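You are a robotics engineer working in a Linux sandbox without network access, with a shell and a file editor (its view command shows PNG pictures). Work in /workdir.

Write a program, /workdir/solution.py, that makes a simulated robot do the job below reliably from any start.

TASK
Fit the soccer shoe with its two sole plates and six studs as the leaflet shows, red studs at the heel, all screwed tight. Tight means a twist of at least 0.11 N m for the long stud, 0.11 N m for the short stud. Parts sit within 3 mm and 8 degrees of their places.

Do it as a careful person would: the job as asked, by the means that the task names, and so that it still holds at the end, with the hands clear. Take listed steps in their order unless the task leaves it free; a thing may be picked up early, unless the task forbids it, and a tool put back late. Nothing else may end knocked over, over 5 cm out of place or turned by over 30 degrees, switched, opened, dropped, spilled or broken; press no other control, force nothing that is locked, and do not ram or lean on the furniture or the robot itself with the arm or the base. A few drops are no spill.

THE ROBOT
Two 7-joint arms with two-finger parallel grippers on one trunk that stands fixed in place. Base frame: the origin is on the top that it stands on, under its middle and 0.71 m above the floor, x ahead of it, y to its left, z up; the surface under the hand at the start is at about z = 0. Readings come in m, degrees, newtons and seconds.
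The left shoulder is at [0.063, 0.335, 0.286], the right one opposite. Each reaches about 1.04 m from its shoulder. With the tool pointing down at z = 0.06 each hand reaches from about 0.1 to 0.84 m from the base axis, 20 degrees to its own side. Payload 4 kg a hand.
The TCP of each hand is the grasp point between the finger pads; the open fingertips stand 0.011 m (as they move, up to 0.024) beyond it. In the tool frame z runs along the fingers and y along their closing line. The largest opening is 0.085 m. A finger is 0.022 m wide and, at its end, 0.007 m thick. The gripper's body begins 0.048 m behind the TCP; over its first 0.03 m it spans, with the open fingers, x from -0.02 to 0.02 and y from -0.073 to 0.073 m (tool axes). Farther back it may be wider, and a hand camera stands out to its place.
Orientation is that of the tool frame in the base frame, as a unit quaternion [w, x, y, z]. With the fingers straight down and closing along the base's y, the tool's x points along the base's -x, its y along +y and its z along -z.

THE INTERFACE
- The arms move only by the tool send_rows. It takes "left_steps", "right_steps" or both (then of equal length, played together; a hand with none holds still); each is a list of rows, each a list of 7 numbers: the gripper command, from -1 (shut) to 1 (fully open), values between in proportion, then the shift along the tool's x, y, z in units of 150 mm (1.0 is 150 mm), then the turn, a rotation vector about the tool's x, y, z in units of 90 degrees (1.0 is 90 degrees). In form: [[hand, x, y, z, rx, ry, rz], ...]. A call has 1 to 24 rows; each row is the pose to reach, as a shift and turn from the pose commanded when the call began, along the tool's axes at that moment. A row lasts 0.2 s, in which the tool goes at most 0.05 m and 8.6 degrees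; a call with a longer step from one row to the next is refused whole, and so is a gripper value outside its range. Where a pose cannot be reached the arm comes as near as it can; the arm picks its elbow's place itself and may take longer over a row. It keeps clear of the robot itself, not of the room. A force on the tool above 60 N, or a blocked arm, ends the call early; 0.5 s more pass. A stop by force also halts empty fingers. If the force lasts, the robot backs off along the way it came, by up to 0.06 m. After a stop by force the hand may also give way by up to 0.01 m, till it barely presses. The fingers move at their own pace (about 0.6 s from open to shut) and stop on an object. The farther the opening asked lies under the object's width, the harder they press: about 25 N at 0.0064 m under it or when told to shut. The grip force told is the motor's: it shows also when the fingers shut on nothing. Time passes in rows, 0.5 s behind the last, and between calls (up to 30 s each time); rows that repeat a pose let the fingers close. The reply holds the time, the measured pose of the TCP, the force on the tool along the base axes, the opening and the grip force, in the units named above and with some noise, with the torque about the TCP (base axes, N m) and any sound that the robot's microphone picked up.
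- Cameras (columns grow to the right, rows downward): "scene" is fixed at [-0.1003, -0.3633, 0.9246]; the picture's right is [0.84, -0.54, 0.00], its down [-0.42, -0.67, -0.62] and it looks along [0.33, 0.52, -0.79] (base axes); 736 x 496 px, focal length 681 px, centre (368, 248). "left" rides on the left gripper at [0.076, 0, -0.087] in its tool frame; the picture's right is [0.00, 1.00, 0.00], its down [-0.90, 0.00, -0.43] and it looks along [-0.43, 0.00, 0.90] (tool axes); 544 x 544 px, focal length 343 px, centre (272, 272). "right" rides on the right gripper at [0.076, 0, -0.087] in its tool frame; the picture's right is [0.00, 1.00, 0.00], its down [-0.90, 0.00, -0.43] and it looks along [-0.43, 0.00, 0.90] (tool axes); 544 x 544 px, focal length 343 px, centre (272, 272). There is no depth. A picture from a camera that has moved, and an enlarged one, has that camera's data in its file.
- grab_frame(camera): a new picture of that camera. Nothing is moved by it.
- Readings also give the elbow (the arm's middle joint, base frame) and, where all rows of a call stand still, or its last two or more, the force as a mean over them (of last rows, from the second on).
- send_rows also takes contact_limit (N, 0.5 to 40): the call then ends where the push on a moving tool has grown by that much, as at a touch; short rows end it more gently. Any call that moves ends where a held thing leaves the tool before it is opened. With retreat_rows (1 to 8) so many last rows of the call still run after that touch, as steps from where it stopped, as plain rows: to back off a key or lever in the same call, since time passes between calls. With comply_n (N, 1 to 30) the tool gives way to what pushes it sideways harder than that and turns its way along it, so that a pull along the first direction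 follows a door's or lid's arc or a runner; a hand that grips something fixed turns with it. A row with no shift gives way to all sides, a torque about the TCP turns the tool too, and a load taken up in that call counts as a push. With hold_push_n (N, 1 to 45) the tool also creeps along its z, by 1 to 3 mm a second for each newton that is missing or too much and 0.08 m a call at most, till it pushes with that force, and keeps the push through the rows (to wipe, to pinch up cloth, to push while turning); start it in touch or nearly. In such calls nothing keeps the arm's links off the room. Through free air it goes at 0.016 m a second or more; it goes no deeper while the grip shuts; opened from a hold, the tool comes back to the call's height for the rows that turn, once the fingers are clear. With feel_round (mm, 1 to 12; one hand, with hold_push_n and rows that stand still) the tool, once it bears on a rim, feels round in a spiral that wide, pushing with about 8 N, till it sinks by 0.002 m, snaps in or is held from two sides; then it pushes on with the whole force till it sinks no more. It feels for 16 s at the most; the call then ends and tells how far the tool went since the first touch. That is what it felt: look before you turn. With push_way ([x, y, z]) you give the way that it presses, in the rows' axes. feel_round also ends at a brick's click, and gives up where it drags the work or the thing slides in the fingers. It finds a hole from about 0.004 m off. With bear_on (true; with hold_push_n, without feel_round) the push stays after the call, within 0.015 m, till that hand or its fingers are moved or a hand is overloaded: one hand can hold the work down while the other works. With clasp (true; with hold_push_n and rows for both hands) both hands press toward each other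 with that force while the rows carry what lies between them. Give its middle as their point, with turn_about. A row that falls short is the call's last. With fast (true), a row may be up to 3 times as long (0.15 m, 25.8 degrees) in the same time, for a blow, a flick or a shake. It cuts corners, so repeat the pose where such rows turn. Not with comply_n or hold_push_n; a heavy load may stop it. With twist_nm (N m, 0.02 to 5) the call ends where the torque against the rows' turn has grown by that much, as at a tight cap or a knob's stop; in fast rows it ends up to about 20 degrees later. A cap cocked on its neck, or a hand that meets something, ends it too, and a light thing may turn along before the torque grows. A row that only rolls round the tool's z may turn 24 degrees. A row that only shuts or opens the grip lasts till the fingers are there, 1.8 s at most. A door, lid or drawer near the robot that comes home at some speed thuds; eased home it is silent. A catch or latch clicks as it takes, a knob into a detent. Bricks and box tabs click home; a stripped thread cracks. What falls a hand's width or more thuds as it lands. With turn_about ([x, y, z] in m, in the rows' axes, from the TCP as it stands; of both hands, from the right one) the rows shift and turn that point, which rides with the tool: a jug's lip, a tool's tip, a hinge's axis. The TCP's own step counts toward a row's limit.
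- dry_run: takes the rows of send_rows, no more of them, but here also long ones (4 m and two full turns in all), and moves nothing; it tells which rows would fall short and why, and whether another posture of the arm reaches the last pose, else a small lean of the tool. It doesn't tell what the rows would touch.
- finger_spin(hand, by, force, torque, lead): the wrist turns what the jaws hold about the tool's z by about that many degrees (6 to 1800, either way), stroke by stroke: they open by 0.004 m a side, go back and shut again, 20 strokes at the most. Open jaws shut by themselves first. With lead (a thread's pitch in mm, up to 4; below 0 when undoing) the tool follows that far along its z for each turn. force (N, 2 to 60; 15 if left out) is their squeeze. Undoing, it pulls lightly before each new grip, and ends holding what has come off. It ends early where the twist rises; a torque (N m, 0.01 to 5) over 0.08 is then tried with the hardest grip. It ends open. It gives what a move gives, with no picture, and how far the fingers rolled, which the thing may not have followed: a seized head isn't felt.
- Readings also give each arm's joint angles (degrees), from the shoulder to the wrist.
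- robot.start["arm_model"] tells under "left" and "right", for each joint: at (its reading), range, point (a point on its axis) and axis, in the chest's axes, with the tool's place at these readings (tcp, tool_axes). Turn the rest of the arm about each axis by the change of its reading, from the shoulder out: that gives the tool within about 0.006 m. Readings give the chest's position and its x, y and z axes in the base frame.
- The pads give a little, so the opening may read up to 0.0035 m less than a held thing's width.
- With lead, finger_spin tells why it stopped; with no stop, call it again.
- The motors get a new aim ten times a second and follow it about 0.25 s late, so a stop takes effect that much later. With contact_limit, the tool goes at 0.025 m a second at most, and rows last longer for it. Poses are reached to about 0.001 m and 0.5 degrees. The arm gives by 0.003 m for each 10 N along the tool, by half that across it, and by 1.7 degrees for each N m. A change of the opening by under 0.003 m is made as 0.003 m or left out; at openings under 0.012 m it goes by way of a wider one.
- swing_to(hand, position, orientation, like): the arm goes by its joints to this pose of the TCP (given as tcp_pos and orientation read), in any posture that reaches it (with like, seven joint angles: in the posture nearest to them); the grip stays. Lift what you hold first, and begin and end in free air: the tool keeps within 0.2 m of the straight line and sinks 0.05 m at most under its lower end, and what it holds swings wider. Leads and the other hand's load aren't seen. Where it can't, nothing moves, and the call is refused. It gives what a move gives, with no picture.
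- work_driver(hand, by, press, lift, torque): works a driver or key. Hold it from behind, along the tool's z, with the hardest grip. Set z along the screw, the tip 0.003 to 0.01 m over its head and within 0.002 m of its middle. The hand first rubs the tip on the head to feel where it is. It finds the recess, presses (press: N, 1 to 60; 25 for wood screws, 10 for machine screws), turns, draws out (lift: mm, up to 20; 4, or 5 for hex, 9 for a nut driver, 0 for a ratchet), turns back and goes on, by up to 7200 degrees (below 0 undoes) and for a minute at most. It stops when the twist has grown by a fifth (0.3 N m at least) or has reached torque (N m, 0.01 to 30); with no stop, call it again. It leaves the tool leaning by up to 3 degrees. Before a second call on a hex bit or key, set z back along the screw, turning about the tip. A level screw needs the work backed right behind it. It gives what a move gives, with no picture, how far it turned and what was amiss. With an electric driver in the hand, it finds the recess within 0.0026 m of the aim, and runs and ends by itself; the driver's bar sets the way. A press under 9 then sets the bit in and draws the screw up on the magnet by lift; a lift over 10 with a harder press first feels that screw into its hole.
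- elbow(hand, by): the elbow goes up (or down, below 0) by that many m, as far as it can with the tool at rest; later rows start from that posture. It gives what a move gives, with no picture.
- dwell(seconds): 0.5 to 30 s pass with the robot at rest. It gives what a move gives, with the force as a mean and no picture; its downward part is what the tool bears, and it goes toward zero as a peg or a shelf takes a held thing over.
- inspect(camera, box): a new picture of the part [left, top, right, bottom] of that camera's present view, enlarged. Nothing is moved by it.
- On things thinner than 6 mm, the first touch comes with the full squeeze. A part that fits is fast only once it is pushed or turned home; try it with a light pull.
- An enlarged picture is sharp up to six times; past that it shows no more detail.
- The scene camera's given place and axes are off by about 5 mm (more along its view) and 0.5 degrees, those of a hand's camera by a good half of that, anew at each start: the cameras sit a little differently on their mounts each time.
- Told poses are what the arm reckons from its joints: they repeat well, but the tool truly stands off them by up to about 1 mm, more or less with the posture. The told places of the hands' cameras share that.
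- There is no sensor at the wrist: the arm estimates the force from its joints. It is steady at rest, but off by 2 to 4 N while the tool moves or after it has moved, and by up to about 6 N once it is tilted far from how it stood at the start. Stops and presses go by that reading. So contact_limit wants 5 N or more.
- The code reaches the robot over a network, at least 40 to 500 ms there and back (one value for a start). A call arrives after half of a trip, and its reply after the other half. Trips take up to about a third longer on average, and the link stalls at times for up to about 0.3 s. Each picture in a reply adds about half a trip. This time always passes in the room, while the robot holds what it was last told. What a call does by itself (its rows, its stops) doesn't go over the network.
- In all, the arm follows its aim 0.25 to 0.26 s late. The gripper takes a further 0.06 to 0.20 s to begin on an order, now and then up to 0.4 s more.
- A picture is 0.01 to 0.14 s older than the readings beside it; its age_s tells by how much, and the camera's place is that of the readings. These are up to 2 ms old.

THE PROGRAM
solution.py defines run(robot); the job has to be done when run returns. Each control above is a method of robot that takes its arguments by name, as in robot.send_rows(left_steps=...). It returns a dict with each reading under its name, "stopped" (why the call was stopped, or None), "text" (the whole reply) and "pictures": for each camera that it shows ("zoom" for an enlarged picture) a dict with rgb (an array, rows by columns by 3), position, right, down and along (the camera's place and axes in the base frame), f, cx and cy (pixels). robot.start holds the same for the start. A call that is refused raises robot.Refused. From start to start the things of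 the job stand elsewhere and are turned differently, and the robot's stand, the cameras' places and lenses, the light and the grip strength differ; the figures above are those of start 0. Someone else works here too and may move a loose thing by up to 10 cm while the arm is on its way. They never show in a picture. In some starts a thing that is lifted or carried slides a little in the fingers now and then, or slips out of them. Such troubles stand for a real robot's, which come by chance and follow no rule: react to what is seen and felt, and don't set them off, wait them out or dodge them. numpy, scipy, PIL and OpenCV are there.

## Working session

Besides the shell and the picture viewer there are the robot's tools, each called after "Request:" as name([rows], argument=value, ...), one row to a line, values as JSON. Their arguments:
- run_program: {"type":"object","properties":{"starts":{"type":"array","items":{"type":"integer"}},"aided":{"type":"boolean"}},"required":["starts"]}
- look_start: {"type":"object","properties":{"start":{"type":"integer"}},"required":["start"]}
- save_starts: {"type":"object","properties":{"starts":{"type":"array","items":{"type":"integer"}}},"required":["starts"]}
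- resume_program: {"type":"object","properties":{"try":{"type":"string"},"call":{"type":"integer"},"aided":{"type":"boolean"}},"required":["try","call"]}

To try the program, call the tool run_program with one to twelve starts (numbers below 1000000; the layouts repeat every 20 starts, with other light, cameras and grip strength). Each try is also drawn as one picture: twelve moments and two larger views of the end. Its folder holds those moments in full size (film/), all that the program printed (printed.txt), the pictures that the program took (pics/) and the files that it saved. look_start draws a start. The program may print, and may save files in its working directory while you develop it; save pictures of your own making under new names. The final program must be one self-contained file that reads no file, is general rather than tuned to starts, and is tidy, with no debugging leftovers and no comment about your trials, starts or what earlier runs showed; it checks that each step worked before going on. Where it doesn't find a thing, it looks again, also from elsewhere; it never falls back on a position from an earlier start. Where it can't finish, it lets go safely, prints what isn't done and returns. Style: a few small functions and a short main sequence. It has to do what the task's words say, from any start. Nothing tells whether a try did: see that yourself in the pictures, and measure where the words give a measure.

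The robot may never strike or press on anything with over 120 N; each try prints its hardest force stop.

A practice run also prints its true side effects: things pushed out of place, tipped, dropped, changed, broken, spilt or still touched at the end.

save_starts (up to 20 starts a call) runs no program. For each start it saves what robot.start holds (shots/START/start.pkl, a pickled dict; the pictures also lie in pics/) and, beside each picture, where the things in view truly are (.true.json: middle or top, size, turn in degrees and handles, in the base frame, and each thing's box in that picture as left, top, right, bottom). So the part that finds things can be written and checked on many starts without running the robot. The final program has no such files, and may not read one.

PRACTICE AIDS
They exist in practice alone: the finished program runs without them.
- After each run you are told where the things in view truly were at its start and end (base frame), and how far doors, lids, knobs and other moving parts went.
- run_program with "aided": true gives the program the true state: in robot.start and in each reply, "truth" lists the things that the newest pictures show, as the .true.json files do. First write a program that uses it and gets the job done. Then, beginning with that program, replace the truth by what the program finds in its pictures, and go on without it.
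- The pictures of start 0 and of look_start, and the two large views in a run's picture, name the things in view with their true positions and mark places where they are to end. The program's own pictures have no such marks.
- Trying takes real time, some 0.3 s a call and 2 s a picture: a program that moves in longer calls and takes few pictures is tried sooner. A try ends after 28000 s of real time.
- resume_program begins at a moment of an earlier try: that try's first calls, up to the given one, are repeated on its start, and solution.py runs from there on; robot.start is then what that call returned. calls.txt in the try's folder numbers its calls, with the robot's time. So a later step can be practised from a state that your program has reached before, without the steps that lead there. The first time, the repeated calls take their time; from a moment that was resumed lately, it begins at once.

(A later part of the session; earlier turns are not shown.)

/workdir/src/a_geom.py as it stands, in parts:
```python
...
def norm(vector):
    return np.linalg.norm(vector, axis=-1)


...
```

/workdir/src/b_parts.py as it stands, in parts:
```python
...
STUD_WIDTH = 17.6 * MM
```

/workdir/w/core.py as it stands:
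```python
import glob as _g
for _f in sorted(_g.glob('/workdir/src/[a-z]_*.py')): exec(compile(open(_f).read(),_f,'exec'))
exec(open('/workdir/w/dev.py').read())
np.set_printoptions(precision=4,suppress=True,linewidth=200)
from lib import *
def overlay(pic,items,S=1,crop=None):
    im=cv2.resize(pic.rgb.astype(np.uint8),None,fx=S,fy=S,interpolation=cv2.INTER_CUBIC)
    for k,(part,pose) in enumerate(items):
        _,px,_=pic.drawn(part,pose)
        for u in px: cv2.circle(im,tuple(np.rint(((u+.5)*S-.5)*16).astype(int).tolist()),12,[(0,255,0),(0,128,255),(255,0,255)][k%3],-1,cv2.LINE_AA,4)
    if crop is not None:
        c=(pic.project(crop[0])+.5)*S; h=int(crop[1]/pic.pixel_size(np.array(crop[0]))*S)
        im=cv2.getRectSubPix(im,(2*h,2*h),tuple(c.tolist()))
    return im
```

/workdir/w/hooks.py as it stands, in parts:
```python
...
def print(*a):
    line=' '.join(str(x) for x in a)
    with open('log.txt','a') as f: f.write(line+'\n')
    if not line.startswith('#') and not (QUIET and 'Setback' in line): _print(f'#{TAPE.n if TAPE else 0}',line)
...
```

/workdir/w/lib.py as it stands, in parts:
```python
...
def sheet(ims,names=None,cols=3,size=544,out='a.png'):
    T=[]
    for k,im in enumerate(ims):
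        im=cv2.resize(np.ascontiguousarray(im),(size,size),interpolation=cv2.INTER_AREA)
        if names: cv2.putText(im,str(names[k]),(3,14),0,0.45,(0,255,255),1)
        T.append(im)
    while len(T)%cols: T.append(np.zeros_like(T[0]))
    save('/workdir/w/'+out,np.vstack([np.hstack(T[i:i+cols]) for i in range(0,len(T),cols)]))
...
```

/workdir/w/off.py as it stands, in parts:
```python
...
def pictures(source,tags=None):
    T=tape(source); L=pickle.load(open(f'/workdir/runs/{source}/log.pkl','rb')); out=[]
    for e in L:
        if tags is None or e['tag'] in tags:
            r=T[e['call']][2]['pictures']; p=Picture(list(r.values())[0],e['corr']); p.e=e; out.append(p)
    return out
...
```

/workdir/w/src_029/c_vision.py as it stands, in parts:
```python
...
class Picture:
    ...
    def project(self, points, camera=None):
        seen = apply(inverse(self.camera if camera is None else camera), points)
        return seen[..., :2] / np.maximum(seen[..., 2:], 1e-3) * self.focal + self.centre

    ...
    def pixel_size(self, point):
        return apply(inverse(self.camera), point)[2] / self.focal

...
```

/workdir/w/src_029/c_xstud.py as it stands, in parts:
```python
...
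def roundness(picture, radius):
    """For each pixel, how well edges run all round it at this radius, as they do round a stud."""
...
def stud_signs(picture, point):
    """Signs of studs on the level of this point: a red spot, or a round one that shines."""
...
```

```bash
cd /workdir; cat src/h_plates.py src/i_studs.py src/z_main.py
```

```text
# ---------------------------------------------------------------- the plates

def locate_plate(bench, plate):
    """The plate's pose, looked for beside its end of the shoe first, then on the sole and then all round."""
    def wanted(at):
        if at[2] > SOLE_TOP:
            return bench.on_sole(at)
        over = picture.on_level(picture.project(at), SOLE_TOP)
        return at[0] < bench.shoe[0, 3] + 0.15 and not bench.on_sole(over)

    end = apply(bench.shoe, X * 0.22 * np.sign(plate.seat[0, 3])) * [1, 1, 0] + Z * 0.01
    for least, spot in itertools.product((0.6, 0.3), (end, bench.sole, *bench.lookouts())):
        picture = next(bench.watch(spot, [-12], 0.36)).look()
        for other in bench.fitted:
            picture.blot(apply(bench.shoe @ other.seat, other.rim * 1.05))
        share, pose = spot_plate(plate, picture, spot[2] - 4 * MM, wanted)
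        if share > least:
            pictures = bench.two_views(apply(pose, Z * 8 * MM), plate.radius + 0.015, 0.03)
            pose = find_plate(plate, pose, pictures, bench.ground)
            if pose is not None:
                bench.forget(pose[:3, 3], plate.radius + 5 * MM)
                return pose
    raise Setback(f'the {plate.name} was not found')


def lug_hold(plate, quarter, lean=0):
    """The tool's pose in the plate's frame as it holds the lug, and the width between the pads."""
    width = plate.lug_size[1 - quarter % 2]
    tips = plate.handle + Z * (PLATE_THICKNESS + 2 * MM + 11 * MM * abs(np.sin(np.radians(lean))))
    return tool_pose(tips, 90 * quarter, lean) @ frame(-Z * fingertips(width)), width


def edge_hold(plate, quarter, lean, offset):
    """The same for a plate that lies upside down and is held by its long edges."""
    width = plate.size[1]
    tips = frame(X * offset + Z * (PLATE_THICKNESS + 4 * MM), X * 180)
    return tips @ tool_pose((0, 0, 0), 90 * quarter, lean) @ frame(-Z * fingertips(width)), width


def plate_holds(plate, upright):
    """All holds on a plate that lies this way up: the merit, the tool's pose in its frame and the width."""
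    for quarter, lean in itertools.product(range(4), range(-42, 43, 6)):
        if upright:
            hold, width = lug_hold(plate, quarter, lean)
            yield -abs(lean) / 4 - width / 0.01, hold, width
        for share in (0, -0.5, 0.5) if not upright and quarter % 2 == 0 else ():
            offset = plate.handle[0] / 6 + share * (plate.radius - 8 * MM)
            yield -abs(lean) / 4 - 8 * abs(share), *edge_hold(plate, quarter, lean, offset)


def plate_plans(bench, plate, pose):
    """Ways to take the plate: by its lug, so that it can be brought to its seat, or by its edges."""
    upright = tilt_of(pose) < 90
    for merit, hold, width in plate_holds(plate, upright):
        lift = max(1.5 * MM - headroom(pose @ hold, width, bench.ground), 0)
        grasp, later = raised(pose @ hold, lift), [bench.shoe @ plate.seat @ hold] if upright else []
        room = min(bench.room_to_grasp(tool, width + SPARE_OPENING, pose[:3, 3]) for tool in approach(grasp, width))
        merit += (min(room, 0.012) - lift) / MM
        for arm in bench.arms if room > 2 * MM and lift < 3.5 * MM else ():
            yield grasp_plan(bench, merit, arm, pose[:3, 3] + Z * 0.01, grasp, width, *later)


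def openness(bench, plate, pose, shift):
    """How far into the open this shift leads the plate; it can't go up the board's edge."""
    path = np.outer(np.linspace(0.2, 1, 5), shift)
    climb = plate.lowest(pose, bench.ground) - min(plate.lowest(frame(step) @ pose, bench.ground) for step in path)
    room = np.minimum(clearance((pose[:3, 3] + path) * [1, 1, 0], bench.obstacles(pose[:3, 3])), 0.1)
    return room.mean() + room[-1] - (climb > 3 * MM)


def strokes(bench, plate, pose):
    """Strokes that push the plate from behind or draw it along under the fingertips: merit, start and shifts."""
    middle, rim = pose[:3, 3], apply(pose, plate.rim) - pose[:3, 3]
    now, slope = openness(bench, plate, pose, np.zeros(3)), pose[:3, 2] * np.sign(pose[2, 2])

    def gain(shift):
        return (openness(bench, plate, pose, shift) - now) / (4 * MM)

    draws = [(gain(way * length) - length / (8 * MM) - 20 * way @ slope, way * length)
             for way in circle(16) for length in (0.04, 0.07)]
    for offset in (np.zeros(3), *circle(8) * 0.35 * plate.radius, *circle(8, 0.5) * 0.64 * plate.radius):
        yield -norm(offset) / (4 * MM), apply(pose, offset + Z * PLATE_THICKNESS * (pose[2, 2] > 0)), draws
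    for way in circle(16):
        last = rim[(rim @ way).argmin()]
        behind = middle + way * (last @ way - 0.02)
        behind[2] = bench.ground(np.linspace(behind, behind + way * 0.06, 9)).max() + 1.5 * MM
        if behind[2] < (middle + last)[2] + PLATE_THICKNESS * pose[2, 2].clip(0) - MM:
            yield 0, behind, [(gain(way * length), way * (length + 0.012)) for length in (0.04, 0.07, 0.11)]


def shove_plans(bench, plate, pose):
    def room(tool):
        return min(bench.room(tool, 0, pose[:3, 3]), 0.01)

    for (merit, start, shifts), yaw, lean in itertools.product(strokes(bench, plate, pose), range(0, 360, 30),
                                                               range(-45, 46, 15)):
        tool = tool_pose(start, yaw, lean) @ frame(-X * np.sign(lean) * 11 * MM - Z * fingertips(0))
        hover = raised(tool, HOVER)
        for gain, shift in sorted(shifts, key=lambda shift: -shift[0])[:12] if room(tool) > 2 * MM else ():
            least = min(room(frame(shift * share) @ tool) for share in (0, 0.5, 1))
            for arm in bench.arms if least > 2 * MM else ():
                ease = bench.ease(arm, tool, frame(shift) @ tool) + least / MM - abs(lean) / 10
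                yield Plan(merit + gain + ease - 12 * arm.repeats(hover, 0.025, 180), arm, hover, 0, shift)
            if least > 2 * MM:
                break


def shove_plate(bench, plate, pose):
    """Get a plate that can't be taken where it lies into the open, with the fingers shut."""
    plan = bench.follow(shove_plans(bench, plate, pose), f'way to shift the {plate.name}')
    arm, start = plan.arm, raised(plan.pose, -HOVER)
    dip = 20 * MM * plate.covers(pose, apply(start, Z * fingertips(0)))
    if arm.move(raised(start, -dip), contact_limit=7, step=3 * MM):
        arm.move(frame(plan.then) @ arm.pose, step=4 * MM, hold_push_n=8, push_way=(-arm.pose[2, :3]).tolist())
    else:
        arm.move(frame(plan.then) @ start, contact_limit=10)
    arm.move(frame(Z * 0.03 - plan.then / 15) @ arm.pose)


def meeting_plans(bench, taker):
    """Poses in which the working hand shows the lug of its plate to the other hand, and that one's hold."""
    giver, plate = bench.arm, bench.arm.load.part
    for x, z, turn, quarter in itertools.product((0.34, 0.39), (0.34, 0.42), range(0, 360, 30), (1, 3)):
        shown = frame((x, 0, z), X * 90 * np.sign(giver.shoulder[1])) @ frame(turn=Z * turn)
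        (hold, width), tool = lug_hold(plate, quarter), shown @ inverse(giver.load.held)
        ease = bench.ease(taker, shown @ hold, bench.shoe @ plate.seat @ hold, shown @ hold @ frame(-Z * 0.1))
        if min(bench.room(tool, FULL_OPENING), bench.room(shown @ hold, width)) > 0.02:
            yield Plan(bench.ease(giver, tool) + ease - 20 * z, giver, tool, 0, (hold, width))


def turn_over(bench):
    """Pass a plate that is held by its edges to the other hand, which takes it by the lug."""
    giver, taker = sorted(bench.arms, key=lambda arm: arm is not bench.arm)
    plate, back = giver.load.part, frame(-Z * 0.1)
    hold, width = bench.follow(meeting_plans(bench, taker), 'place to change hands').then
    check_load(giver)
    shown = giver.pose @ giver.load.held
    taker.set_opening(width + SPARE_OPENING)
    taker.travel(shown @ hold @ back)
    taker.go(shown @ hold @ frame(-Z * 22 * MM))
    try:
        shut_on(taker, plate, shown, [shown @ hold], width)
    finally:
        leaver = giver if taker.holding else taker
        let_go(leaver)
        leaver.move(leaver.pose @ back, contact_limit=10)
    bench.use(taker)


def lower_plate(arm, seat):
    """Bring the held plate down over the posts; returns whether it came to lie on the sole."""
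    for height in (22 * MM, 16 * MM):
        goal = raised(seat, height) @ inverse(arm.load.held)
        arm.go(goal, goal)
        check_load(arm)
    goal = seat @ inverse(arm.load.held)
    arm.go(raised(goal, 12 * MM), raised(goal, 12 * MM))
    touched = arm.move(raised(goal, -8 * MM), contact_limit=7, step=1.5 * MM)
    return touched and arm.holding and (arm.pose - goal)[2, 3] < 4 * MM


def lay_plate(arm, seat):
    """Lay the held plate over its posts, let go and see that it lies flat in its place."""
    plate = arm.load.part
    arm.travel(raised(seat, 45 * MM) @ inverse(arm.load.held))
    check_load(arm)
    if not any(lower_plate(arm, frame(miss) @ seat) for miss in MISSES):
        raise Setback(f'the {plate.name} did not go over the posts')
    let_go(arm)
    arm.go(raised(arm.pose, 0.06))
    picture = arm.look(seat[:3, 3], plate.radius + 8 * MM)
    seen = track(plate, seat, [picture], (2, 2, 2, 1, 1, 3), 2 * MM)
    if agreement(plate, seen, [picture]) < 0.5 or not alike(seen, seat, 4 * MM, 4):
        raise Setback(f'the {plate.name} does not lie in its place')


def fit_plate(bench, plate):
    pose = locate_plate(bench, plate)
    if not alike(pose, bench.shoe @ plate.seat, 2.5 * MM, 4):
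        plans = list(plate_plans(bench, plate, pose))
        if all(plan.merit < -25 for plan in plans) and not bench.on_sole(pose[:3, 3]):
            shove_plate(bench, plate, pose)
            raise Setback(f'the {plate.name} had to be shifted into the open first')
        pick(bench, plate, pose, plans)
        if tilt_of(pose) > 90:
            turn_over(bench)
        lay_plate(bench.arm, bench.shoe @ plate.seat)
    bench.fitted.append(plate)

# ---------------------------------------------------------------- the studs

FIRST_TURN = 256


def locate_stud(bench, stud):
    """The pose of a loose stud of this kind, first of all one on the sole; if no sign holds, the search goes on."""
    for spot in (None, *bench.lookouts()):
        if spot is not None:
            survey(bench, spot)
        signs = [sign for sign in bench.loose if sign.part is stud]
        for sign in sorted(signs, key=lambda sign: (not bench.on_sole(sign.at), -sign.strength)):
            pictures = bench.two_views(sign.at, 0.045)
            bench.forget(sign.at, MM)
            for level in dict.fromkeys(bench.ground(sign.at + np.vstack([np.zeros(3), circle(6) * 0.01]))):
                pose = find_stud(stud, sign.at * [1, 1, 0] + Z * level, pictures, bench.ground)
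                if pose is not None:
                    bench.note(Sign(3, stud, pose[:3, 3]))
                    return pose
    raise Setback(f'no {stud.name} was found')


def stud_holds(stud, pose, cramped):
    """Merit, middle, yaw and width of the holds on a stud; if cramped, a lying one is also held askew or by its ends."""
    middle, axis, tilt = pose[:3, 3], pose[:3, 2], tilt_of(pose)
    if not 8 < tilt < 172:
        higher = Z * 3 * MM * (cramped and tilt < 90)
        yield from ((0, middle + higher, yaw, STUD_WIDTH) for yaw in range(0, 360, 15))
        return
    for turn, skew in itertools.product((0, 180), (0, -12, 12, -24, 24) if cramped else [0]):
        yield -abs(skew) / 3, middle, heading(axis) + turn + skew, STUD_WIDTH
        if cramped and abs(tilt - 90) < 10:
            ends = stud.heights[[0, -1]]
            yield -abs(skew) / 3, middle + axis * ends.mean(), heading(axis) + 90 + turn + skew, np.ptp(ends)


def stud_grasps(bench, stud, pose, cramped):
    """Ways to take a stud, as deep as the ground allows: the merit, the tool's pose and the width."""
    leans = range(-68, 53, 8) if cramped else range(-30, 31, 5) if 8 < tilt_of(pose) < 172 else range(-24, 25, 8)
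    for (merit, middle, yaw, width), lean, offset, depth in itertools.product(
            stud_holds(stud, pose, cramped), leans, (0, -3.5, 3.5, -6.5, 6.5), (5, 2.5) if cramped else [5]):
        grasp = tool_pose(middle, yaw, lean) @ frame(X * offset * MM + Z * (depth * MM - fingertips(width)))
        lift = max(2 * MM - headroom(grasp, width, bench.ground), 0)
        grasp, depth = backed(grasp, lift), depth + lift / MM / grasp[2, 2]
        room = bench.room_to_grasp(grasp, width + SPARE_OPENING, pose[:3, 3]) / MM if depth > 1.7 else 0
        if room > 1:
            yield merit - max(14 - room, 0) ** 2 / 16 + depth - 5 - offset ** 2 / 7 - abs(lean) / 10, grasp, width


def first_turn(arm, post, held):
    """The tool's poses as it turns a held stud, seated upright on this post, through the wrist's range."""
    tool = tool_pose((0, 0, 0), arm.yaw_at(post) + FIRST_TURN / 2)
    tool = frame(turn=np.degrees(np.cross((tool @ held)[:3, 2], Z))) @ tool
    tool = frame(post + Z * (PLATE_THICKNESS + 5 * MM) - (tool @ held)[:3, 3]) @ tool
    return [turned(tool, post, -Z * angle) for angle in range(0, FIRST_TURN + 1, 8)]


def stud_plans(bench, stud, pose, post):
    """Ways to take the stud: those that lead straight to the post, and those that lead to a better footing."""
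    plans = []
    for cramped in (False, True):
        for merit, grasp, width in stud_grasps(bench, stud, pose, cramped):
            load = Load(stud, inverse(grasp) @ pose, width)
            slant, landing = 180 - tilt_of(load.held), max(merit for merit, _ in landings(load))
            for arm in bench.arms:
                plans.append(grasp_plan(bench, merit + landing, arm, pose[:3, 3], grasp, width))
                if slant < 6:
                    turn = first_turn(arm, post, load.held)[::16]
                    plans.append(grasp_plan(bench, merit - slant / 2 + 100, arm, pose[:3, 3], grasp, width, *turn))
        if any(plan.merit > -40 for plan in plans):
            break
    return plans


def aim_at_post(arm, post):
    """Hold the stud over the post and look at both; returns where the post really stands."""
    goal = raised(first_turn(arm, post, arm.load.held)[0], 32 * MM)
    arm.go(goal, goal)
    picture = check_load(arm, post)
    if tilt_of(arm.load.held) < 168:
        raise Setback(f'the {arm.load.part.name} has turned in the fingers')
    seen = search(POST_END, frame(post), [picture], 4 * MM, step=0.2 * MM)[0]
    seen = track(POST_END, seen, [picture], (1, 1, 0.01, 0.01, 0.01, 0.01), 0.6 * MM)
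    return seen[:3, 3] if agreement(POST_END, seen, [picture]) > 0.6 else post


def stands_pull(arm):
    """Try the held stud with a light pull; if the thread holds it, let go."""
    low = arm.pose
    arm.move(raised(low, 6 * MM), contact_limit=12, step=MM)
    caught = arm.holding and (arm.pose - low)[2, 3] < 2.5 * MM
    if caught:
        arm.move(raised(arm.pose, -2 * MM))
        let_go(arm)
    return caught


def catch_thread(bench, number):
    """Set the held stud on the post and give it a first turn, till it stands a light pull."""
    arm = bench.arm
    for miss in MISSES:
        arm.travel(raised(first_turn(arm, bench.post(number), arm.load.held)[0], 32 * MM))
        bench.shift_shoe(aim_at_post(arm, bench.post(number)) - bench.post(number))
        post = bench.post(number) + miss
        start = first_turn(arm, post, arm.load.held)[0]
        arm.go(raised(start, 10 * MM), raised(start, 10 * MM))
        arm.move(raised(start, 2 * MM), contact_limit=6, step=1.5 * MM)
        arm.move(*(turned(arm.pose, post, -Z * angle) for angle in range(8, FIRST_TURN + 1, 8)), hold_push_n=5)
        if stands_pull(arm):
            return
    raise Setback(f'the {arm.load.part.name} did not catch the thread')


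def start_stud(bench, stud, number):
    """Fetch a stud and start it on this post; one that lies or stands on its head is first set on its foot."""
    for _ in range(6):
        pose = locate_stud(bench, stud)
        plan = pick(bench, stud, pose, stud_plans(bench, stud, pose, bench.post(number)))
        if norm(pose[:3, 3] - bench.post(number) - Z * 13 * MM) < 8 * MM and stands_pull(plan.arm):
            return
        if plan.then:
            return catch_thread(bench, number)
        put_down(bench)
    raise Setback(f'the {stud.name} did not come to stand')


def post_plans(bench, post):
    """Ways to bring an empty hand over a post."""
    for arm in bench.arms:
        turn = first_turn(arm, post, frame(Z * 0.02, X * 180))[::16]
        yield Plan(bench.ease(arm, *turn), arm, raised(turn[1], HOVER), STUD_WIDTH + SPARE_OPENING)


def stud_gap(bench, stud, number):
    """Look at a started stud from above; returns how far it stands off the plate."""
    arm, seat = bench.arm, frame(bench.post(number) + Z * (PLATE_THICKNESS + 5 * MM))
    arm.go(raised(arm.pose, max(seat[2, 3] + 45 * MM - arm.pose[2, 3], 0)))
    view = tool_pose(seat[:3, 3] + Z * 45 * MM, yaw_of(arm.pose))
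    arm.go(view, view)
    picture = arm.look(seat[:3, 3], stud.radius + 14 * MM)
    seen = search(stud, raised(seat, 2 * MM), [picture], 10 * MM)[0]
    for reach in (MM, 0.6 * MM):
        seen = track(stud, seen, [picture], (2, 2, 2, 1, 1, 0.01), reach)
    if agreement(stud, seen, [picture]) < 0.65:
        bench.started.discard(number)
        raise Setback(f'the {stud.name} is not on its post')
    if norm((seen - seat)[:2, 3]) > 1.5 * MM:
        bench.shift_shoe((seen - seat)[:3, 3])
    return (seen - seat)[2, 3]


def tighten(bench, stud, number):
    """Screw a started stud down until it has stood the full twist twice in a row.

    The twist asked for is well over the 0.11 N m of the task; it is eased a little where the pads slip.
    """
    arm, rolled, stops = bench.arm, 0, 0
    grasp = bench.post(number) + Z * (PLATE_THICKNESS + 3 * MM + fingertips(STUD_WIDTH))
    arm.set_opening(STUD_WIDTH + SPARE_OPENING)
    while stops < 2:
        arm.go(tool_pose(grasp, yaw_of(arm.pose)), contact_limit=8)
        arm.spin(by=max(min(2300 - rolled, 1100), 200), torque=0.17 if rolled < 2700 else 0.14, lead=0.1)
        rolled += arm.reply['fingers rolled']
        stops = stops + 1 if arm.reply['stopped'] else 0
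        if rolled > 3800 or (stops and 'twist' not in arm.reply['stopped']):
            raise Setback(f'the {stud.name} did not get tight')
        grasp[:2] = arm.pose[:2, 3]


def fit_stud(bench, stud, number):
    if number not in bench.started:
        start_stud(bench, stud, number)
        bench.started.add(number)
    else:
        bench.follow(post_plans(bench, bench.post(number)), f'place over post {number + 1}')
    stud_gap(bench, stud, number)
    tighten(bench, stud, number)
    if stud_gap(bench, stud, number) > 2.5 * MM:
        raise Setback(f'the {stud.name} does not sit on the plate')


# ---------------------------------------------------------------- the job

def check_sole(bench):
    """Look the sole over: a stud may have dropped on it, or the shoe may have been moved."""
    if FOREFOOT_PLATE in bench.fitted:
        survey(bench, bench.sole)
    elif bench.board is not None:
        seen = find_shoe(next(bench.watch(bench.sole, [-12], 0.32)).look())
        if seen is not None and not alike(seen, bench.shoe, 2.5 * MM, 1):
            bench.shoe, bench.shoe_by_arm = seen, dict.fromkeys(bench.arms, seen)
            for arm in bench.arms:
                with contextlib.suppress(Setback):
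                    calibrate(bench, arm)


def stand_back(bench):
    free_hand(bench)
    bench.arm.park()


def attempt(bench, action, *arguments):
    """Do a step, beginning it anew after each setback; returns whether it worked."""
    bench.daring = 0.0
    for arm in bench.arms:
        arm.barred, arm.tried = [], []
    for setbacks in range(12):
        try:
            if setbacks:
                free_hand(bench)
                check_sole(bench)
            action(bench, *arguments)
            return True
        except (Setback, bench.arm.robot.Refused) as setback:
            print(f'Setback: {setback}')
    return False


def run(robot):
    bench = Bench(robot)
    steps = [('finding the shoe', locate_shoe), ('looking over the bench', locate_board),
             *((f'fitting the {plate.name}', fit_plate, plate) for plate in (HEEL_PLATE, FOREFOOT_PLATE)),
             *((f'screwing a {stud.name} on post {number + 1}', fit_stud, stud, number)
               for number, stud in enumerate([RED_STUD] * 2 + [GREY_STUD] * 4))]
    while steps and attempt(bench, *steps[0][1:]):
        del steps[0]
    attempt(bench, stand_back)
    print('Not done: ' + ', '.join(step[0] for step in steps) if steps else 'The shoe is fitted.')
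```

```bash
cd /workdir; cat w/hooks.py; cat w/dev.py; cat w/e10.py; cat w/t37.py; cat w/t41.py; cat w/off.py; cat w/lib.py
```

```text
# ---- development hooks
import sys as _sys
def _who(depth=2):
    f=_sys._getframe(depth)
    while f.f_code.co_name in ('move','go','send','<listcomp>','<genexpr>','<lambda>','set_opening','wrapped'): f=f.f_back
    return f
def _wrap(name,after,owner=None):
    old=getattr(owner,name) if owner else globals()[name]
    def wrapped(*a,**k):
        r=old(*a,**k)
        after(r,_who(),*a,**k)
        return r
    setattr(owner,name,wrapped) if owner else globals().__setitem__(name,wrapped)
def _short(arm,tag):
    r=arm.reply; s=arm.side
    extra=[l[:90] for l in r['text'].split('\n') if l and not l.startswith(('left_','right_','chest','clock','left joints','right joints','stopped'))]
    log(f"[{r['clock']}] {tag} {s[0]} p={(np.array(r[s+'_tcp_pos'])*1000).round(1)} F={r[s+'_ft_force']} w={r[s+'_gripper_width']*1000:.1f} q7={r[s+'_joint angles'][6]} {(r['stopped'] or '')[:110]} {extra or ''}")
def _after_send(r,f,arm,poses,**k):
    if k or r or f.f_code.co_name in ('catch_thread','stands_pull','shut_on','turn_over','shove_plate'): _short(arm,f.f_code.co_name)
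_wrap('send',_after_send,Arm)
def _after_swing(r,f,arm,goal):
    if arm.reply['stopped']: _short(arm,'swing')
_wrap('swing',_after_swing,Arm)
_wrap('look',lambda r,f,arm,*a,**k: keep(f.f_code.co_name,arm,r,load=arm.load and (arm.load.part.name,arm.load.held.copy())),Arm)
def _pose(p): return f'{(p[:3,3]*1000).round(1)} tilt {tilt_of(p):.0f}'
def _after_agreement(r,f,part,pose,pictures,*a):
    n=f.f_code.co_name
    if n in ('find_shoe','spot_plate') or part in (HEEL_PLATE.lug_top,FOREFOOT_PLATE.lug_top): return
    L=f.f_locals; ref={'pick':'pose','check_load':'expected','lay_plate':'seat','stud_gap':'seat'}.get(n)
    extra=''
    if ref: extra=f'd={((pose-L[ref])[:3,3]*1000).round(1)} turn={turn_of(inverse(L[ref])@pose).round(1)}'
    if n=='check_load': extra+=f' {"SLID" if pose is L["slid"] else ""} ev {evidence(part,pose,pictures):.0f}/{evidence(part,L["slid"],pictures):.0f} held {((inverse(L["tool"])@pose)[:3,3]*1000).round(1)}'
    if n=='aim_at_post': extra=f'd={((pose[:3,3]-L["post"])*1000).round(1)}'
    if LOG: LOG[-1].setdefault('fit',(getattr(part,'name','post'),pose))
    log(f'{n} {getattr(part,"name","post")} ag={r:.2f} {_pose(pose)} {extra}')
_wrap('agreement',_after_agreement)
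def _truth_near(pose,word):
    T=[t for t in (TAPE.truth or []) if word in t['name']]
    t=min(T,key=lambda t:norm(t['centre']-pose[:3,3]),default=None)
    return t and (t['name'],t['centre'],t.get('tilt'))
_wrap('locate_stud',lambda r,f,*a: log('LOCATED',a[1].name,_pose(r),_truth_near(r,' stud')))
_wrap('locate_plate',lambda r,f,*a: log('LOCATED',a[1].name,_pose(r),_truth_near(r,' plate')))
def _after_follow(r,f,bench,plans,purpose):
    if 'view' in purpose: return
    tool=r.pose
    log('plan',purpose,f'{r.merit:.1f}',r.arm.side,r.then is not None and len(r.then)>0,(tool[:3,3]*1000).round(1),f'yaw {heading(tool[:3,1])-90:.0f} lean {np.degrees(np.arcsin(np.cross(tool[:3,1],tool[:3,2])[2]*-1)):.0f}')
_wrap('follow',_after_follow,Bench)
_wrap('survey',lambda r,f,bench,spot: log('survey',spot.round(2),[(s.part.name[0],round(float(s.strength),1),*(s.at*1000).round().astype(int).tolist()) for s in bench.loose]))
def _after_attempt(r,f,bench,action,*a): log(f"==== [{bench.arm.reply['clock']}]",getattr(action,"__name__",""),[getattr(x,'name',getattr(x,'side',x)) for x in a],r); dump(); _sys.stdout.flush()
_wrap('attempt',_after_attempt)
_run=run
def run(robot):
    try: _run(Tape(robot,*SOURCE))
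    finally: dump()
SOURCE=()

_print=print
def print(*a):
    line=' '.join(str(x) for x in a)
    with open('log.txt','a') as f: f.write(line+'\n')
    if not line.startswith('#') and not (QUIET and 'Setback' in line): _print(f'#{TAPE.n if TAPE else 0}',line)
QUIET=False

import pickle, time
np.set_printoptions(precision=4,suppress=True,linewidth=200)
LOG=[]
def dump(): pickle.dump(LOG,open('log.pkl','wb'))
def true(robot,name): return [t for t in robot.start['truth'] if t['name']==name]
def _pack(reply):
    r=dict(reply)
    if 'pictures' in r: r['pictures']={k:dict(v,rgb=cv2.imencode('.png',np.ascontiguousarray(v['rgb']),[cv2.IMWRITE_PNG_COMPRESSION,1])[1]) for k,v in r['pictures'].items()}
    return r
def _unpack(reply):
    r=dict(reply)
    if 'pictures' in r: r['pictures']={k:dict(v,rgb=cv2.imdecode(v['rgb'],-1)) for k,v in r['pictures'].items()}
    return r
def read_tape(source):
    out=[]
    with open(f'/workdir/runs/{source}/tape.pkl','rb') as f:
        while True:
            try: out.append(pickle.load(f))
            except EOFError: return out
class Tape:
    """Records the calls; replays the first ones of an earlier try."""
    def __init__(self,robot,source=None,upto=0,write=True):
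        self.robot=robot; self.Refused=getattr(robot,'Refused',KeyError); self.n=0; self.upto=upto if source else 0
        self.old=read_tape(source) if source else [('start',{},_pack(robot.start))]
        self.out=open('tape.pkl','wb') if write else open('/dev/null','wb')
        pickle.dump(self.old[0],self.out); self.start=_unpack(self.old.pop(0)[2]); self.truth=self.start.get('truth')
        global TAPE; TAPE=self
    @property
    def live(self): return self.n>=self.upto
    def __getattr__(self,name):
        def call(**kw):
            if not self.live:
                entry=self.old.pop(0)
                if entry[0]!=name: raise RuntimeError(f'tape: call {self.n+1} was {entry[0]}, now {name}')
                reply=entry[2] if isinstance(entry[2],str) else _unpack(entry[2])
            else:
                try: reply=getattr(self.robot,name)(**kw); entry=(name,kw,_pack(reply))
                except self.Refused as e: reply=str(e); entry=(name,kw,reply)
            pickle.dump(entry,self.out); self.out.flush()
            if isinstance(reply,str): log('REFUSED',name,reply); raise self.Refused(reply)
            self.n+=1; self.truth=reply.get('truth') or self.truth
            if name=='dry_run' and 'fall short' in reply['text']: log('DRY',reply['text'][:400])
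            if name=='finger_spin': s=kw['hand']; log(f"[{reply['clock']}] spin",(np.array(reply[s+'_tcp_pos'])*1000).round(1),reply[s+'_ft_force'],reply.get('fingers rolled'),reply.get('strokes'),reply['stopped'],reply.get('sound',''))
            return reply
        return call
TAPE=None
def log(*a):
    if TAPE is None or TAPE.live or VERBOSE: print(f'#{TAPE.n if TAPE else 0}',*[round(float(x),3) if isinstance(x,(float,np.floating)) else x for x in a])
VERBOSE=False
def brief(arm,tag=''):
    r=arm.reply; s=arm.side
    extra=[l for l in r['text'].split('\n') if l and not l.startswith(('left_','right_','chest','clock','left joints','right joints','stopped'))]
    log(f"[{r['clock']}] {tag} {s} p={r[s+'_tcp_pos']} F={r[s+'_ft_force']} T={r[s+'_wrist_torque']} w={r[s+'_gripper_width']} g={r[s+'_gripper_force']} stop={r['stopped']} {extra or ''}")
def keep(tag,arm,pic,**kw):
    pic.call=TAPE.n; LOG.append(dict(tag=tag,side=arm.side,call=TAPE.n,pose=arm.pose,corr=arm.correction.copy(),**kw)); return pic
def skip(bench):
    """Fast-forward the tape to its live end."""
    while not TAPE.live:
        entry=TAPE.old.pop(0); pickle.dump(entry,TAPE.out)
        if not isinstance(entry[2],str):
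            TAPE.n+=1
            if 'left_tcp_pos' in entry[2]:
                for arm in bench.arms:
                    arm.reply=entry[2]
                    if arm.side+'_steps' in entry[1] and entry[0]=='send_rows': arm.grip=entry[1][arm.side+'_steps'][-1][0]

OTHERS=[]; LOST=[]
_note=Bench.note
def note(self,sign):
    if sign.part in (RED_STUD,GREY_STUD) and any(norm((sign.at-o)[:2])<0.016 for o in OTHERS): sign.part=Marker
    _note(self,sign)
class Marker: name='other'
Bench.note=note
class Lost(Exception): pass
_ls=locate_stud
def locate_stud(bench,stud):
    try: return _ls(bench,stud)
    except Setback as e:
        if 'was found' in str(e): raise Lost()
        if 'no view' in str(e): log('NOVIEW')
        raise
def _run(robot):
    global catch_thread
    bench=Bench(robot); attempt(bench,locate_shoe); attempt(bench,locate_board)
    for plate in (HEEL_PLATE,FOREFOOT_PLATE):
        if not attempt(bench,fit_plate,plate): return
    rng=np.random.default_rng(int(abs(robot.start['pictures']['scene']['rgb'].sum()))+SEED)
    for stud in (RED_STUD,GREY_STUD)[::rng.choice([1,-1])]:
        first=max((s for s in bench.loose if s.part is stud),key=lambda s:s.strength)
        for s in bench.loose:
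            if s is not first and s.part is stud and s.strength>0.55: OTHERS.append(s.at); s.part=Marker
        for k in range(DROPS+1):
            def catch_thread(bench,number):
                arm=bench.arm
                if k==DROPS: put_down(bench); return
                goal=raised(first_turn(arm,bench.post(number),arm.load.held)[0],32*MM); u=rng.random()
                if u<0.3: arm.go(raised(arm.pose,rng.uniform(0.03,max(0.25-arm.pose[2,3],0.031))))
                elif u<0.85:
                    arm.rise(); share=rng.uniform(0,1)
                    arm.swing(aloft(arm.pose_at(arm.reading('joint angles')*(1-share)+arm.posture(aloft(goal))[0]*share)))
                else: arm.travel(goal); arm.go(goal@frame(X*rng.uniform(-4,4)*MM))
                let_go(arm); arm.rest(3); log('DROP',(arm.pose[:3,3]*1000).round())
            try:
                if k: attempt(bench,lambda b:(free_hand(b),check_sole(b)))
                ok=attempt(bench,start_stud,stud,int(rng.integers(2)) if stud is RED_STUD else int(rng.integers(2,6)))
            except Lost: ok=False
            if not ok: print('FAILED',stud.name,k); break
        else: print('OK',stud.name)
        if not attempt(bench,free_hand): return
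SEED=1; DROPS=3; QUIET=True
from off import *
import sys
ims=[];names=[]
for run,at,after in (('030_start1',[-0.024,0.075,0.008],225),('030_start2',[0.323,0.01,0.026],250),('030_start5',[0.12,-0.34,0.007],745),('030_start13',[0.354,0.277,0.026],215)):
    try: P=[p for p in pictures(run,['survey']) if p.e['call']>after]
    except Exception as e: print(run,e); continue
    S=[p for p in P if np.all((p.project(at)>20)&(p.project(at)<p.rgb.shape[0]-20))]
    U=[]
    for p in S:
        if all(norm(p.eye-q.eye)>0.05 for q in U): U.append(p)
    for p in U[:3]:
        im=(255*(p.rgb/255)**0.7).astype(np.uint8); cv2.circle(im,tuple(np.int32(p.project(at)).tolist()),40,(0,255,0),1); ims.append(im); names.append(f"{run[4:]} {p.e['call']}")
sheet(ims,names,cols=4,size=400)
from core import *
import sys
for run in sys.argv[1:]:
    last=None;n=0;prev=None
    for name,kw,r in read_tape(run):
        if isinstance(r,str): continue
        if name!='start': n+=1
        for t in r.get('truth') or []:
            if 'clamped' in t['name']:
                c=np.array(t['centre'])
                if last is not None and norm(c-last)>0.0025: print(run,'shoe moved between calls',prev,n,last,c)
                last=c;prev=n
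from core import *
from core import _unpack
def tape(source): return [(n,k,r if isinstance(r,str) else _unpack(r)) for n,k,r in read_tape(source) if not isinstance(r,str)]
def pictures(source,tags=None):
    T=tape(source); L=pickle.load(open(f'/workdir/runs/{source}/log.pkl','rb')); out=[]
    for e in L:
        if tags is None or e['tag'] in tags:
            r=T[e['call']][2]['pictures']; p=Picture(list(r.values())[0],e['corr']); p.e=e; out.append(p)
    return out
def data(name='D15.pkl'):
    D=pickle.load(open('/workdir/w/'+name,'rb'))
    for d in D.values():
        out=[]
        for x in d['pics']:
            p=Picture.__new__(Picture); p.__dict__=x; out.append(p)
        d['pics']=out
    return D
def fl(p):
    q=Picture.__new__(Picture); q.__dict__=dict(p.__dict__); q.rgb=p.rgb.astype(np.float32); q.fields={}; return q
import pickle, json, numpy as np, cv2, glob
def load(i): return pickle.load(open(f'/workdir/shots/{i}/start.pkl','rb'))
def truth(i):
    out={}
    for c in ['scene','left','right']:
        for t in json.load(open(f'/workdir/shots/{i}/pics/000_{c}.true.json'))['things']:
            out[(t['name'],tuple(t['centre']))]=t
    return list(out.values())
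def save(n,rgb): cv2.imwrite(n,np.ascontiguousarray(rgb[...,::-1]))
def sheet(ims,names=None,cols=3,size=544,out='a.png'):
    T=[]
    for k,im in enumerate(ims):
        im=cv2.resize(np.ascontiguousarray(im),(size,size),interpolation=cv2.INTER_AREA)
        if names: cv2.putText(im,str(names[k]),(3,14),0,0.45,(0,255,255),1)
        T.append(im)
    while len(T)%cols: T.append(np.zeros_like(T[0]))
    save('/workdir/w/'+out,np.vstack([np.hstack(T[i:i+cols]) for i in range(0,len(T),cols)]))
def proj(c,P):
    d=np.asarray(P)-c['position']; z=d@c['along']
    return np.stack([c['cx']+c['f']*(d@c['right'])/z,c['cy']+c['f']*(d@c['down'])/z],-1)
def ortho(c,o,ex,ey,w,h,res,grid=None):
    X,Y=np.meshgrid(np.arange(int(w/res))*res,np.arange(int(h/res))*res)
    P=np.array(o)+X[...,None]*np.array(ex)+Y[...,None]*np.array(ey)
    u=proj(c,P).astype(np.float32)-0.5
    im=cv2.remap(c['rgb'],u[...,0],u[...,1],cv2.INTER_LINEAR)
    if grid:
        g=im.copy()
        n=int(round(grid/res)); g[::n]=(0,255,0); g[:,::n]=(0,255,0); im=cv2.addWeighted(im,.6,g,.4,0)
    return im
```

```bash
cd /workdir; ls runs/031_start12; sed -n 250,270p runs/031_start12/calls.txt | cut -c1-220
```

```text
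calls.txt
film
film.png
log.pkl
log.txt
pics
printed.txt
solution.py
tape.pkl
250 581.8 s swing_to
251 585.1 s swing_to
252 585.4 s inspect
253 590.3 s swing_to
254 590.6 s inspect
255 599.4 s send_rows
256 605.4 s swing_to
257 605.7 s dry_run
258 607.7 s send_rows
259 608.0 s inspect
260 609.3 s send_rows
261 611.2 s send_rows
262 612.2 s send_rows
263 613.5 s send_rows
264 616.1 s send_rows
265 617.2 s send_rows
266 620.8 s swing_to
267 621.1 s dry_run
268 622.9 s send_rows
269 624.9 s send_rows
270 626.2 s send_rows
```

```bash
cd /workdir; grep -E "^#(2[3-7][0-9]) " runs/031_start12/log.txt | cut -c1-230; echo; grep -E "^#(1[7-9][0-9]|2[01][0-9]) " runs/031_start16/log.txt | cut -c1-230
```

```text
#231 find_stud red stud ag=0.97 [312.4 213.4 165.2] tilt 1 
#231 LOCATED red stud [312.3 212.1 170.3] tilt 1 ('long stud', [0.312, 0.212, 0.174], 0)
#235 plan grip on the red stud 96.5 right True [312.3 212.1 224.4] yaw 15 lean 0
#236 pick red stud ag=0.97 [312.5 212.6 170.3] tilt 1 d=[0.1 0.5 0. ] turn=[0.2 0.1 0. ]
#238 [554.6] shut_on r p=[312.5 212.7 189.5] F=[1.2, 0.9, -0.2] w=27.2 q7=129.1  
#239 [555.7] shut_on r p=[312.5 212.8 189.8] F=[1.3, 0.9, -0.1] w=27.2 q7=128.6  
#240 [557.1] shut_on r p=[312.8 212.  190. ] F=[1.8, -1.3, 1.0] w=16.4 q7=128.6  
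#241 [559.6] rise r p=[312.  213.4 249.5] F=[1.0, 1.2, -1.5] w=0.0 q7=128.4 stopped in row 2 (right hand): the held thing left the tool; the commanded pose is now the measured one 
#248 survey [0.29 0.1  0.17] [('g', 2.2, 118, 144, 10), ('g', 1.5, 182, 250, 10), ('g', 0.2, 274, 206, 28), ('g', 0.1, 266, 193, 28), ('g', 0.1, 271, 170, 28), ('g', 1.5, 159, 95, 10), ('g', 0.6, 136, -122, 10), ('o', 1.9, 107, 17
#254 find_stud red stud ag=0.98 [310.1 213.4 165.2] tilt 0 
#254 LOCATED red stud [310.5 213.  165. ] tilt 0 ('long stud', [0.31, 0.213, 0.174], 0)
#258 [607.7] travel l p=[310.6 213.5 221.6] F=[0.0, 0.1, -0.1] w=27.2 q7=-55.4  
#258 plan grip on the red stud 89.7 left True [310.5 213.  221.1] yaw -150 lean 0
#259 pick red stud ag=0.98 [308.3 211.7 165. ] tilt 0 d=[-2.2 -1.3  0. ] turn=[ 0.1 -0.2  0. ]
#261 [611.2] shut_on l p=[308.1 211.7 186.3] F=[0.9, 0.4, -0.3] w=27.2 q7=-57.4  
#262 [612.2] shut_on l p=[309.4 210.9 186.5] F=[-1.2, 0.6, -0.1] w=27.2 q7=-57.1  
#263 [613.5] shut_on l p=[308.7 212.2 186.3] F=[-2.9, 1.4, 0.8] w=17.6 q7=-57.0  
#268 plan free spot for the red stud 5.2 left False [ 284.  -147.1   47.3] yaw -240 lean 0
#269 [624.9] put_down l p=[ 283.3 -146.6   31.1] F=[-0.6, 0.8, 0.5] w=16.8 q7=-4.7  
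#272 ==== [628.6] start_stud ['red stud', 0] True
#274 ==== [631.6] free_hand [] True
#279 find_stud grey stud ag=0.46 [318.2  38.5 168.1] tilt 83 

#170 [328.6] catch_thread l p=[272. 112. 217.] F=[1.4, -1.4, -1.3] w=16.8 q7=-127.5  
#172 DROP [272. 112. 217.]
#172 ==== [333.6] start_stud ['red stud', 0] True
#180 survey [ 0.29 -0.    0.17] [('o', 1.5, 115, 114, 10), ('g', 1.2, 166, 22, 10), ('g', 0.4, 320, 286, 10), ('g', 0.6, 135, -223, 10), ('g', 1.5, 164, -180, 10), ('g', 0.4, 261, -64, 165), ('g', 0.3, 268, 1, 165), ('g', 0.4, 322
#180 ==== [343.8] <lambda> [] True
#184 find_stud red stud ag=0.97 [273.  111.1 165.7] tilt 0 
#184 LOCATED red stud [272.2 111.9 170.2] tilt 0 ('long stud', [0.272, 0.112, 0.174], 0)
#188 plan grip on the red stud 96.4 left True [272.2 111.9 224.3] yaw -120 lean 0
#189 pick red stud ag=0.99 [272.  112.1 170.2] tilt 0 d=[-0.2  0.2  0. ] turn=[-0.   0.1 -0. ]
#191 [377.6] shut_on l p=[271.6 112.6 189.2] F=[0.3, -0.7, 1.3] w=27.6 q7=-104.4  
#192 [378.6] shut_on l p=[272.6 111.6 188.9] F=[0.6, -0.1, 0.1] w=27.6 q7=-105.4  
#193 [380.0] shut_on l p=[272.2 111.7 188.8] F=[0.1, 1.1, 0.1] w=17.9 q7=-105.4  
#194 [381.2] rise l p=[272.1 111.6 251.2] F=[2.5, 0.1, -1.6] w=0.0 q7=-106.0 stopped in row 2 (left hand): the held thing left the tool; the commanded pose is now the measured one 
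#201 survey [ 0.29 -0.    0.17] [('o', 1.5, 115, 114, 10), ('g', 1.2, 166, 22, 10), ('g', 0.4, 320, 286, 10), ('g', 0.6, 135, -223, 10), ('g', 1.5, 164, -180, 10), ('g', 0.4, 261, -64, 165), ('g', 0.3, 268, 1, 165), ('g', 0.4, 322
#205 find_stud red stud ag=0.97 [271.3 118.5 164.8] tilt 0 
#205 LOCATED red stud [270.5 118.7 165.1] tilt 0 ('long stud', [0.27, 0.119, 0.174], 0)
#209 [420.3] travel l p=[270.9 119.3 221.2] F=[0.4, -2.2, -1.4] w=27.6 q7=-133.6  
#209 plan grip on the red stud 93.7 left True [270.5 118.7 221.1] yaw -90 lean 0
#210 pick red stud ag=0.89 [270.  116.5 165.1] tilt 0 d=[-0.5 -2.3  0. ] turn=[ 0.3 -0.   0. ]
#212 [423.7] shut_on l p=[269.7 116.  186.2] F=[0.3, 0.3, -0.2] w=27.6 q7=-133.4  
#213 [424.6] shut_on l p=[270.2 116.8 186.4] F=[0.8, 0.7, 0.3] w=27.6 q7=-132.3  
#214 [425.8] shut_on l p=[270.4 116.8 186.3] F=[1.4, 0.6, 0.5] w=17.5 q7=-132.4  
#215 [426.8] catch_thread l p=[269.6 118.  222.3] F=[1.6, -1.7, -18.3] w=17.5 q7=-133.5  
#217 DROP [270. 117. 222.]
#217 ==== [432.2] start_stud ['red stud', 1] True
```

```bash
cd /workdir; for s in 6 7 19; do echo == $s; ls -la runs/031_start$s/tape.pkl; grep -E "DROP|LOCATED .* stud|FAILED|OK |Setback|find_stud" runs/031_start$s/log.txt | cut -c1-150 | tail -22; done
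```

```text
== 6
-rw-r--r-- 1 agent agent 125691181 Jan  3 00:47 runs/031_start6/tape.pkl
#735 DROP [  54. -114.   68.]
#750 find_stud red stud ag=0.40 [148.7 518.5   8.4] tilt 89 
#757 find_stud red stud ag=0.45 [140.1 541.7  11. ] tilt 111 
#764 find_stud red stud ag=0.41 [ 95.8 565.8  10.9] tilt 113 
#771 find_stud red stud ag=0.16 [331.5 121.8  14.9] tilt 92 
#778 find_stud red stud ag=0.37 [291.3 -59.7  28.8] tilt 111 
#778 find_stud red stud ag=0.26 [297.5 -62.   16.3] tilt 73 
#784 find_stud red stud ag=0.37 [ 317.2 -106.    31.6] tilt 141 
#784 find_stud red stud ag=0.29 [305.  -89.   15.3] tilt 71 
#802 find_stud red stud ag=0.98 [  52.9 -114.8    5.1] tilt 0 
#802 LOCATED red stud [  53.1 -114.8    5. ] tilt 0 ('long stud', [0.054, -0.115, 0.01], 0)
#815 DROP [239.  13. 252.]
#826 find_stud red stud ag=0.43 [262.3 -10.4 164.7] tilt 94 
#826 find_stud red stud ag=0.43 [243.2  -9.   27.2] tilt 96 
#835 find_stud red stud ag=0.97 [238.3  13.3  22.8] tilt 0 
#835 LOCATED red stud [238.1  13.5  23. ] tilt 0 ('long stud', [0.239, 0.013, 0.028], 0)
#863 find_stud red stud ag=0.96 [156.1 -90.7  11.8] tilt 0 
#863 LOCATED red stud [156.1 -90.7  11. ] tilt 0 ('long stud', [0.157, -0.091, 0.016], 0)
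#876 DROP [269.   0. 251.]
#887 find_stud red stud ag=0.96 [267.2   0.7 161.6] tilt 0 
#887 LOCATED red stud [267.4   0.7 161. ] tilt 0 ('long stud', [0.268, 0.0, 0.166], 0)
OK red stud
== 7
-rw-r--r-- 1 agent agent 130485819 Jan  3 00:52 runs/031_start7/tape.pkl
#757 find_stud red stud ag=0.47 [193.5 678.7   8.2] tilt 88 
#765 find_stud red stud ag=0.45 [315.  154.7  28.3] tilt 77 
#765 find_stud red stud ag=0.36 [309.8 162.6  15.9] tilt 49 
#771 find_stud red stud ag=0.41 [332.1 -18.8  15. ] tilt 102 
#771 find_stud red stud ag=0.46 [335.8 -23.   26.2] tilt 106 
#779 find_stud red stud ag=0.39 [321.4  99.7  27.7] tilt 53 
#779 find_stud red stud ag=0.36 [339.2  82.4  16.1] tilt 108 
#791 find_stud red stud ag=0.98 [148.9 119.7   5.2] tilt 0 
#791 LOCATED red stud [148.8 119.9   5.1] tilt 0 ('long stud', [0.149, 0.12, 0.01], 0)
#804 DROP [176. 147. 253.]
#823 find_stud red stud ag=0.96 [159.4 146.    9. ] tilt 90 
#823 LOCATED red stud [159.3 146.1   8.8] tilt 90 ('long stud', [0.156, 0.147, 0.008], 90)
#851 find_stud red stud ag=0.96 [ 239.4 -148.8   11.5] tilt 0 
#851 LOCATED red stud [ 239.2 -148.6   11. ] tilt 0 ('long stud', [0.24, -0.149, 0.016], 0)
#866 DROP [335.  -8. 260.]
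#877 find_stud red stud ag=0.48 [313.2 -29.6 164.5] tilt 80 
#877 find_stud red stud ag=0.44 [316.9 -35.7  14.9] tilt 89 
#894 find_stud red stud ag=0.91 [321.7 -87.6  14.4] tilt 88 
#894 LOCATED red stud [321.3 -88.2  15. ] tilt 88 ('long stud', [0.325, -0.09, 0.014], 90)
#921 find_stud red stud ag=0.95 [ 296.6 -145.1   11.3] tilt 0 
#921 LOCATED red stud [ 296.6 -145.3   11. ] tilt 0 ('long stud', [0.296, -0.144, 0.016], 0)
OK red stud
== 19
-rw-r--r-- 1 agent agent 75993767 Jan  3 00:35 runs/031_start19/tape.pkl
#398 find_stud grey stud ag=0.42 [226.7 667.1  11.5] tilt 107 
#405 find_stud grey stud ag=0.49 [218.9 621.1   9.2] tilt 84 
#420 find_stud grey stud ag=0.44 [ 399.6 -400.2    8.8] tilt 93 
#443 find_stud grey stud ag=0.44 [153.7 661.2   8.5] tilt 91 
#449 find_stud grey stud ag=0.52 [223.8 617.2  10. ] tilt 67 
FAILED grey stud 2
#463 find_stud red stud ag=0.94 [180.7 -47.3  11.3] tilt 0 
#463 LOCATED red stud [180.9 -47.3  11.1] tilt 0 ('long stud', [0.181, -0.047, 0.016], 0)
#476 DROP [265.  94. 264.]
#492 find_stud red stud ag=0.44 [196.3 628.3   8.6] tilt 87 
#499 find_stud red stud ag=0.39 [230.  639.4   9.1] tilt 89 
#511 find_stud red stud ag=0.97 [265.6  94.4  11.2] tilt 0 
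#511 LOCATED red stud [265.6  94.4  11. ] tilt 0 ('long stud', [0.265, 0.094, 0.016], 0)
#541 find_stud red stud ag=0.99 [239.8 256.3  11.7] tilt 0 
#541 LOCATED red stud [240.  256.3  11. ] tilt 0 ('long stud', [0.24, 0.256, 0.016], 0)
#554 DROP [274. 237. 250.]
#573 find_stud red stud ag=0.99 [273.6 236.4  11.7] tilt 0 
#573 LOCATED red stud [273.6 236.4  11. ] tilt 0 ('long stud', [0.274, 0.236, 0.016], 0)
#585 DROP [274. 238. 133.]
#605 find_stud red stud ag=0.98 [272.5 239.8  11.4] tilt 0 
#605 LOCATED red stud [272.3 239.8  11. ] tilt 0 ('long stud', [0.273, 0.24, 0.016], 0)
OK red stud
```

```bash
cd /workdir; for s in 6 7 19; do echo == $s; grep -E "DROP|LOCATED .* stud|FAILED|OK " runs/031_start$s/log.txt | cut -c1-150 | grep -B4 FAILED; done
cat > w/t42.py <<'E'
from off import *
import sys
ims=[];names=[]
for run,at,lo,hi in eval(sys.argv[1]):
    P=[p for p in pictures(run,['survey']) if lo<p.e['call']<hi]
    S=[p for p in P if np.all((p.project(at)>20)&(p.project(at)<p.rgb.shape[0]-20))]
    U=[]
    for p in S:
        if all(norm(p.eye-q.eye)>0.05 for q in U): U.append(p)
    for p in U[:4]:
        u=p.project(at); pt=np.array([*at[:2],0.01])
        sg=[(s.part.name[0],round(float(s.strength),2)) for s in stud_signs(p,pt) if norm(s.at-pt)<0.02]
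        radius=STUD_WIDTH/2/p.pixel_size(pt); R=roundness(p,radius); x,y=np.int32(u)
        print(run,p.e['call'],sg,'round',R[max(y-12,0):y+12,max(x-12,0):x+12].max().round(2),'radius',round(radius,1))
        im=(255*(p.rgb/255)**0.7).astype(np.uint8); im=cv2.getRectSubPix(im,(160,160),tuple(map(float,u))); ims.append(im); names.append(f"{run[4:]} {p.e['call']} {sg}")
sheet(ims,names,cols=4,size=320)
E
```

```text
== 6
#305 LOCATED grey stud [385.3 -95.2   9. ] tilt 180 ('short stud', [0.386, -0.096, 0.007], 180)
#332 LOCATED grey stud [385.  -95.5   9.1] tilt 179 ('short stud', [0.386, -0.096, 0.007], 180)
#353 LOCATED grey stud [385.  -94.9   9. ] tilt 179 ('short stud', [0.386, -0.096, 0.007], 180)
#381 LOCATED grey stud [ 281.  -297.9   14.8] tilt 90 ('short stud', [0.281, -0.296, 0.014], 90)
FAILED grey stud 3
== 7
#266 LOCATED grey stud [139.3 -57.5   4. ] tilt 90 ('short stud', [0.138, -0.054, 0.008], 90)
#326 LOCATED grey stud [138.6 -56.5   3.4] tilt 90 ('short stud', [0.138, -0.054, 0.008], 90)
#368 LOCATED grey stud [139.1 -55.5   3.5] tilt 90 ('short stud', [0.138, -0.054, 0.008], 90)
#470 LOCATED grey stud [138.4 -56.4   8.8] tilt 90 ('short stud', [0.138, -0.054, 0.008], 90)
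FAILED grey stud 2
== 19
#115 LOCATED grey stud [166.8 120.5   5.2] tilt 1 ('short stud', [0.167, 0.12, 0.007], 0)
#133 DROP [306. -13. 220.]
#145 LOCATED grey stud [317.8 -12.  168.5] tilt 28 ('short stud', [0.319, -0.011, 0.17], 27)
#158 DROP [330.  -1. 250.]
FAILED grey stud 2
```

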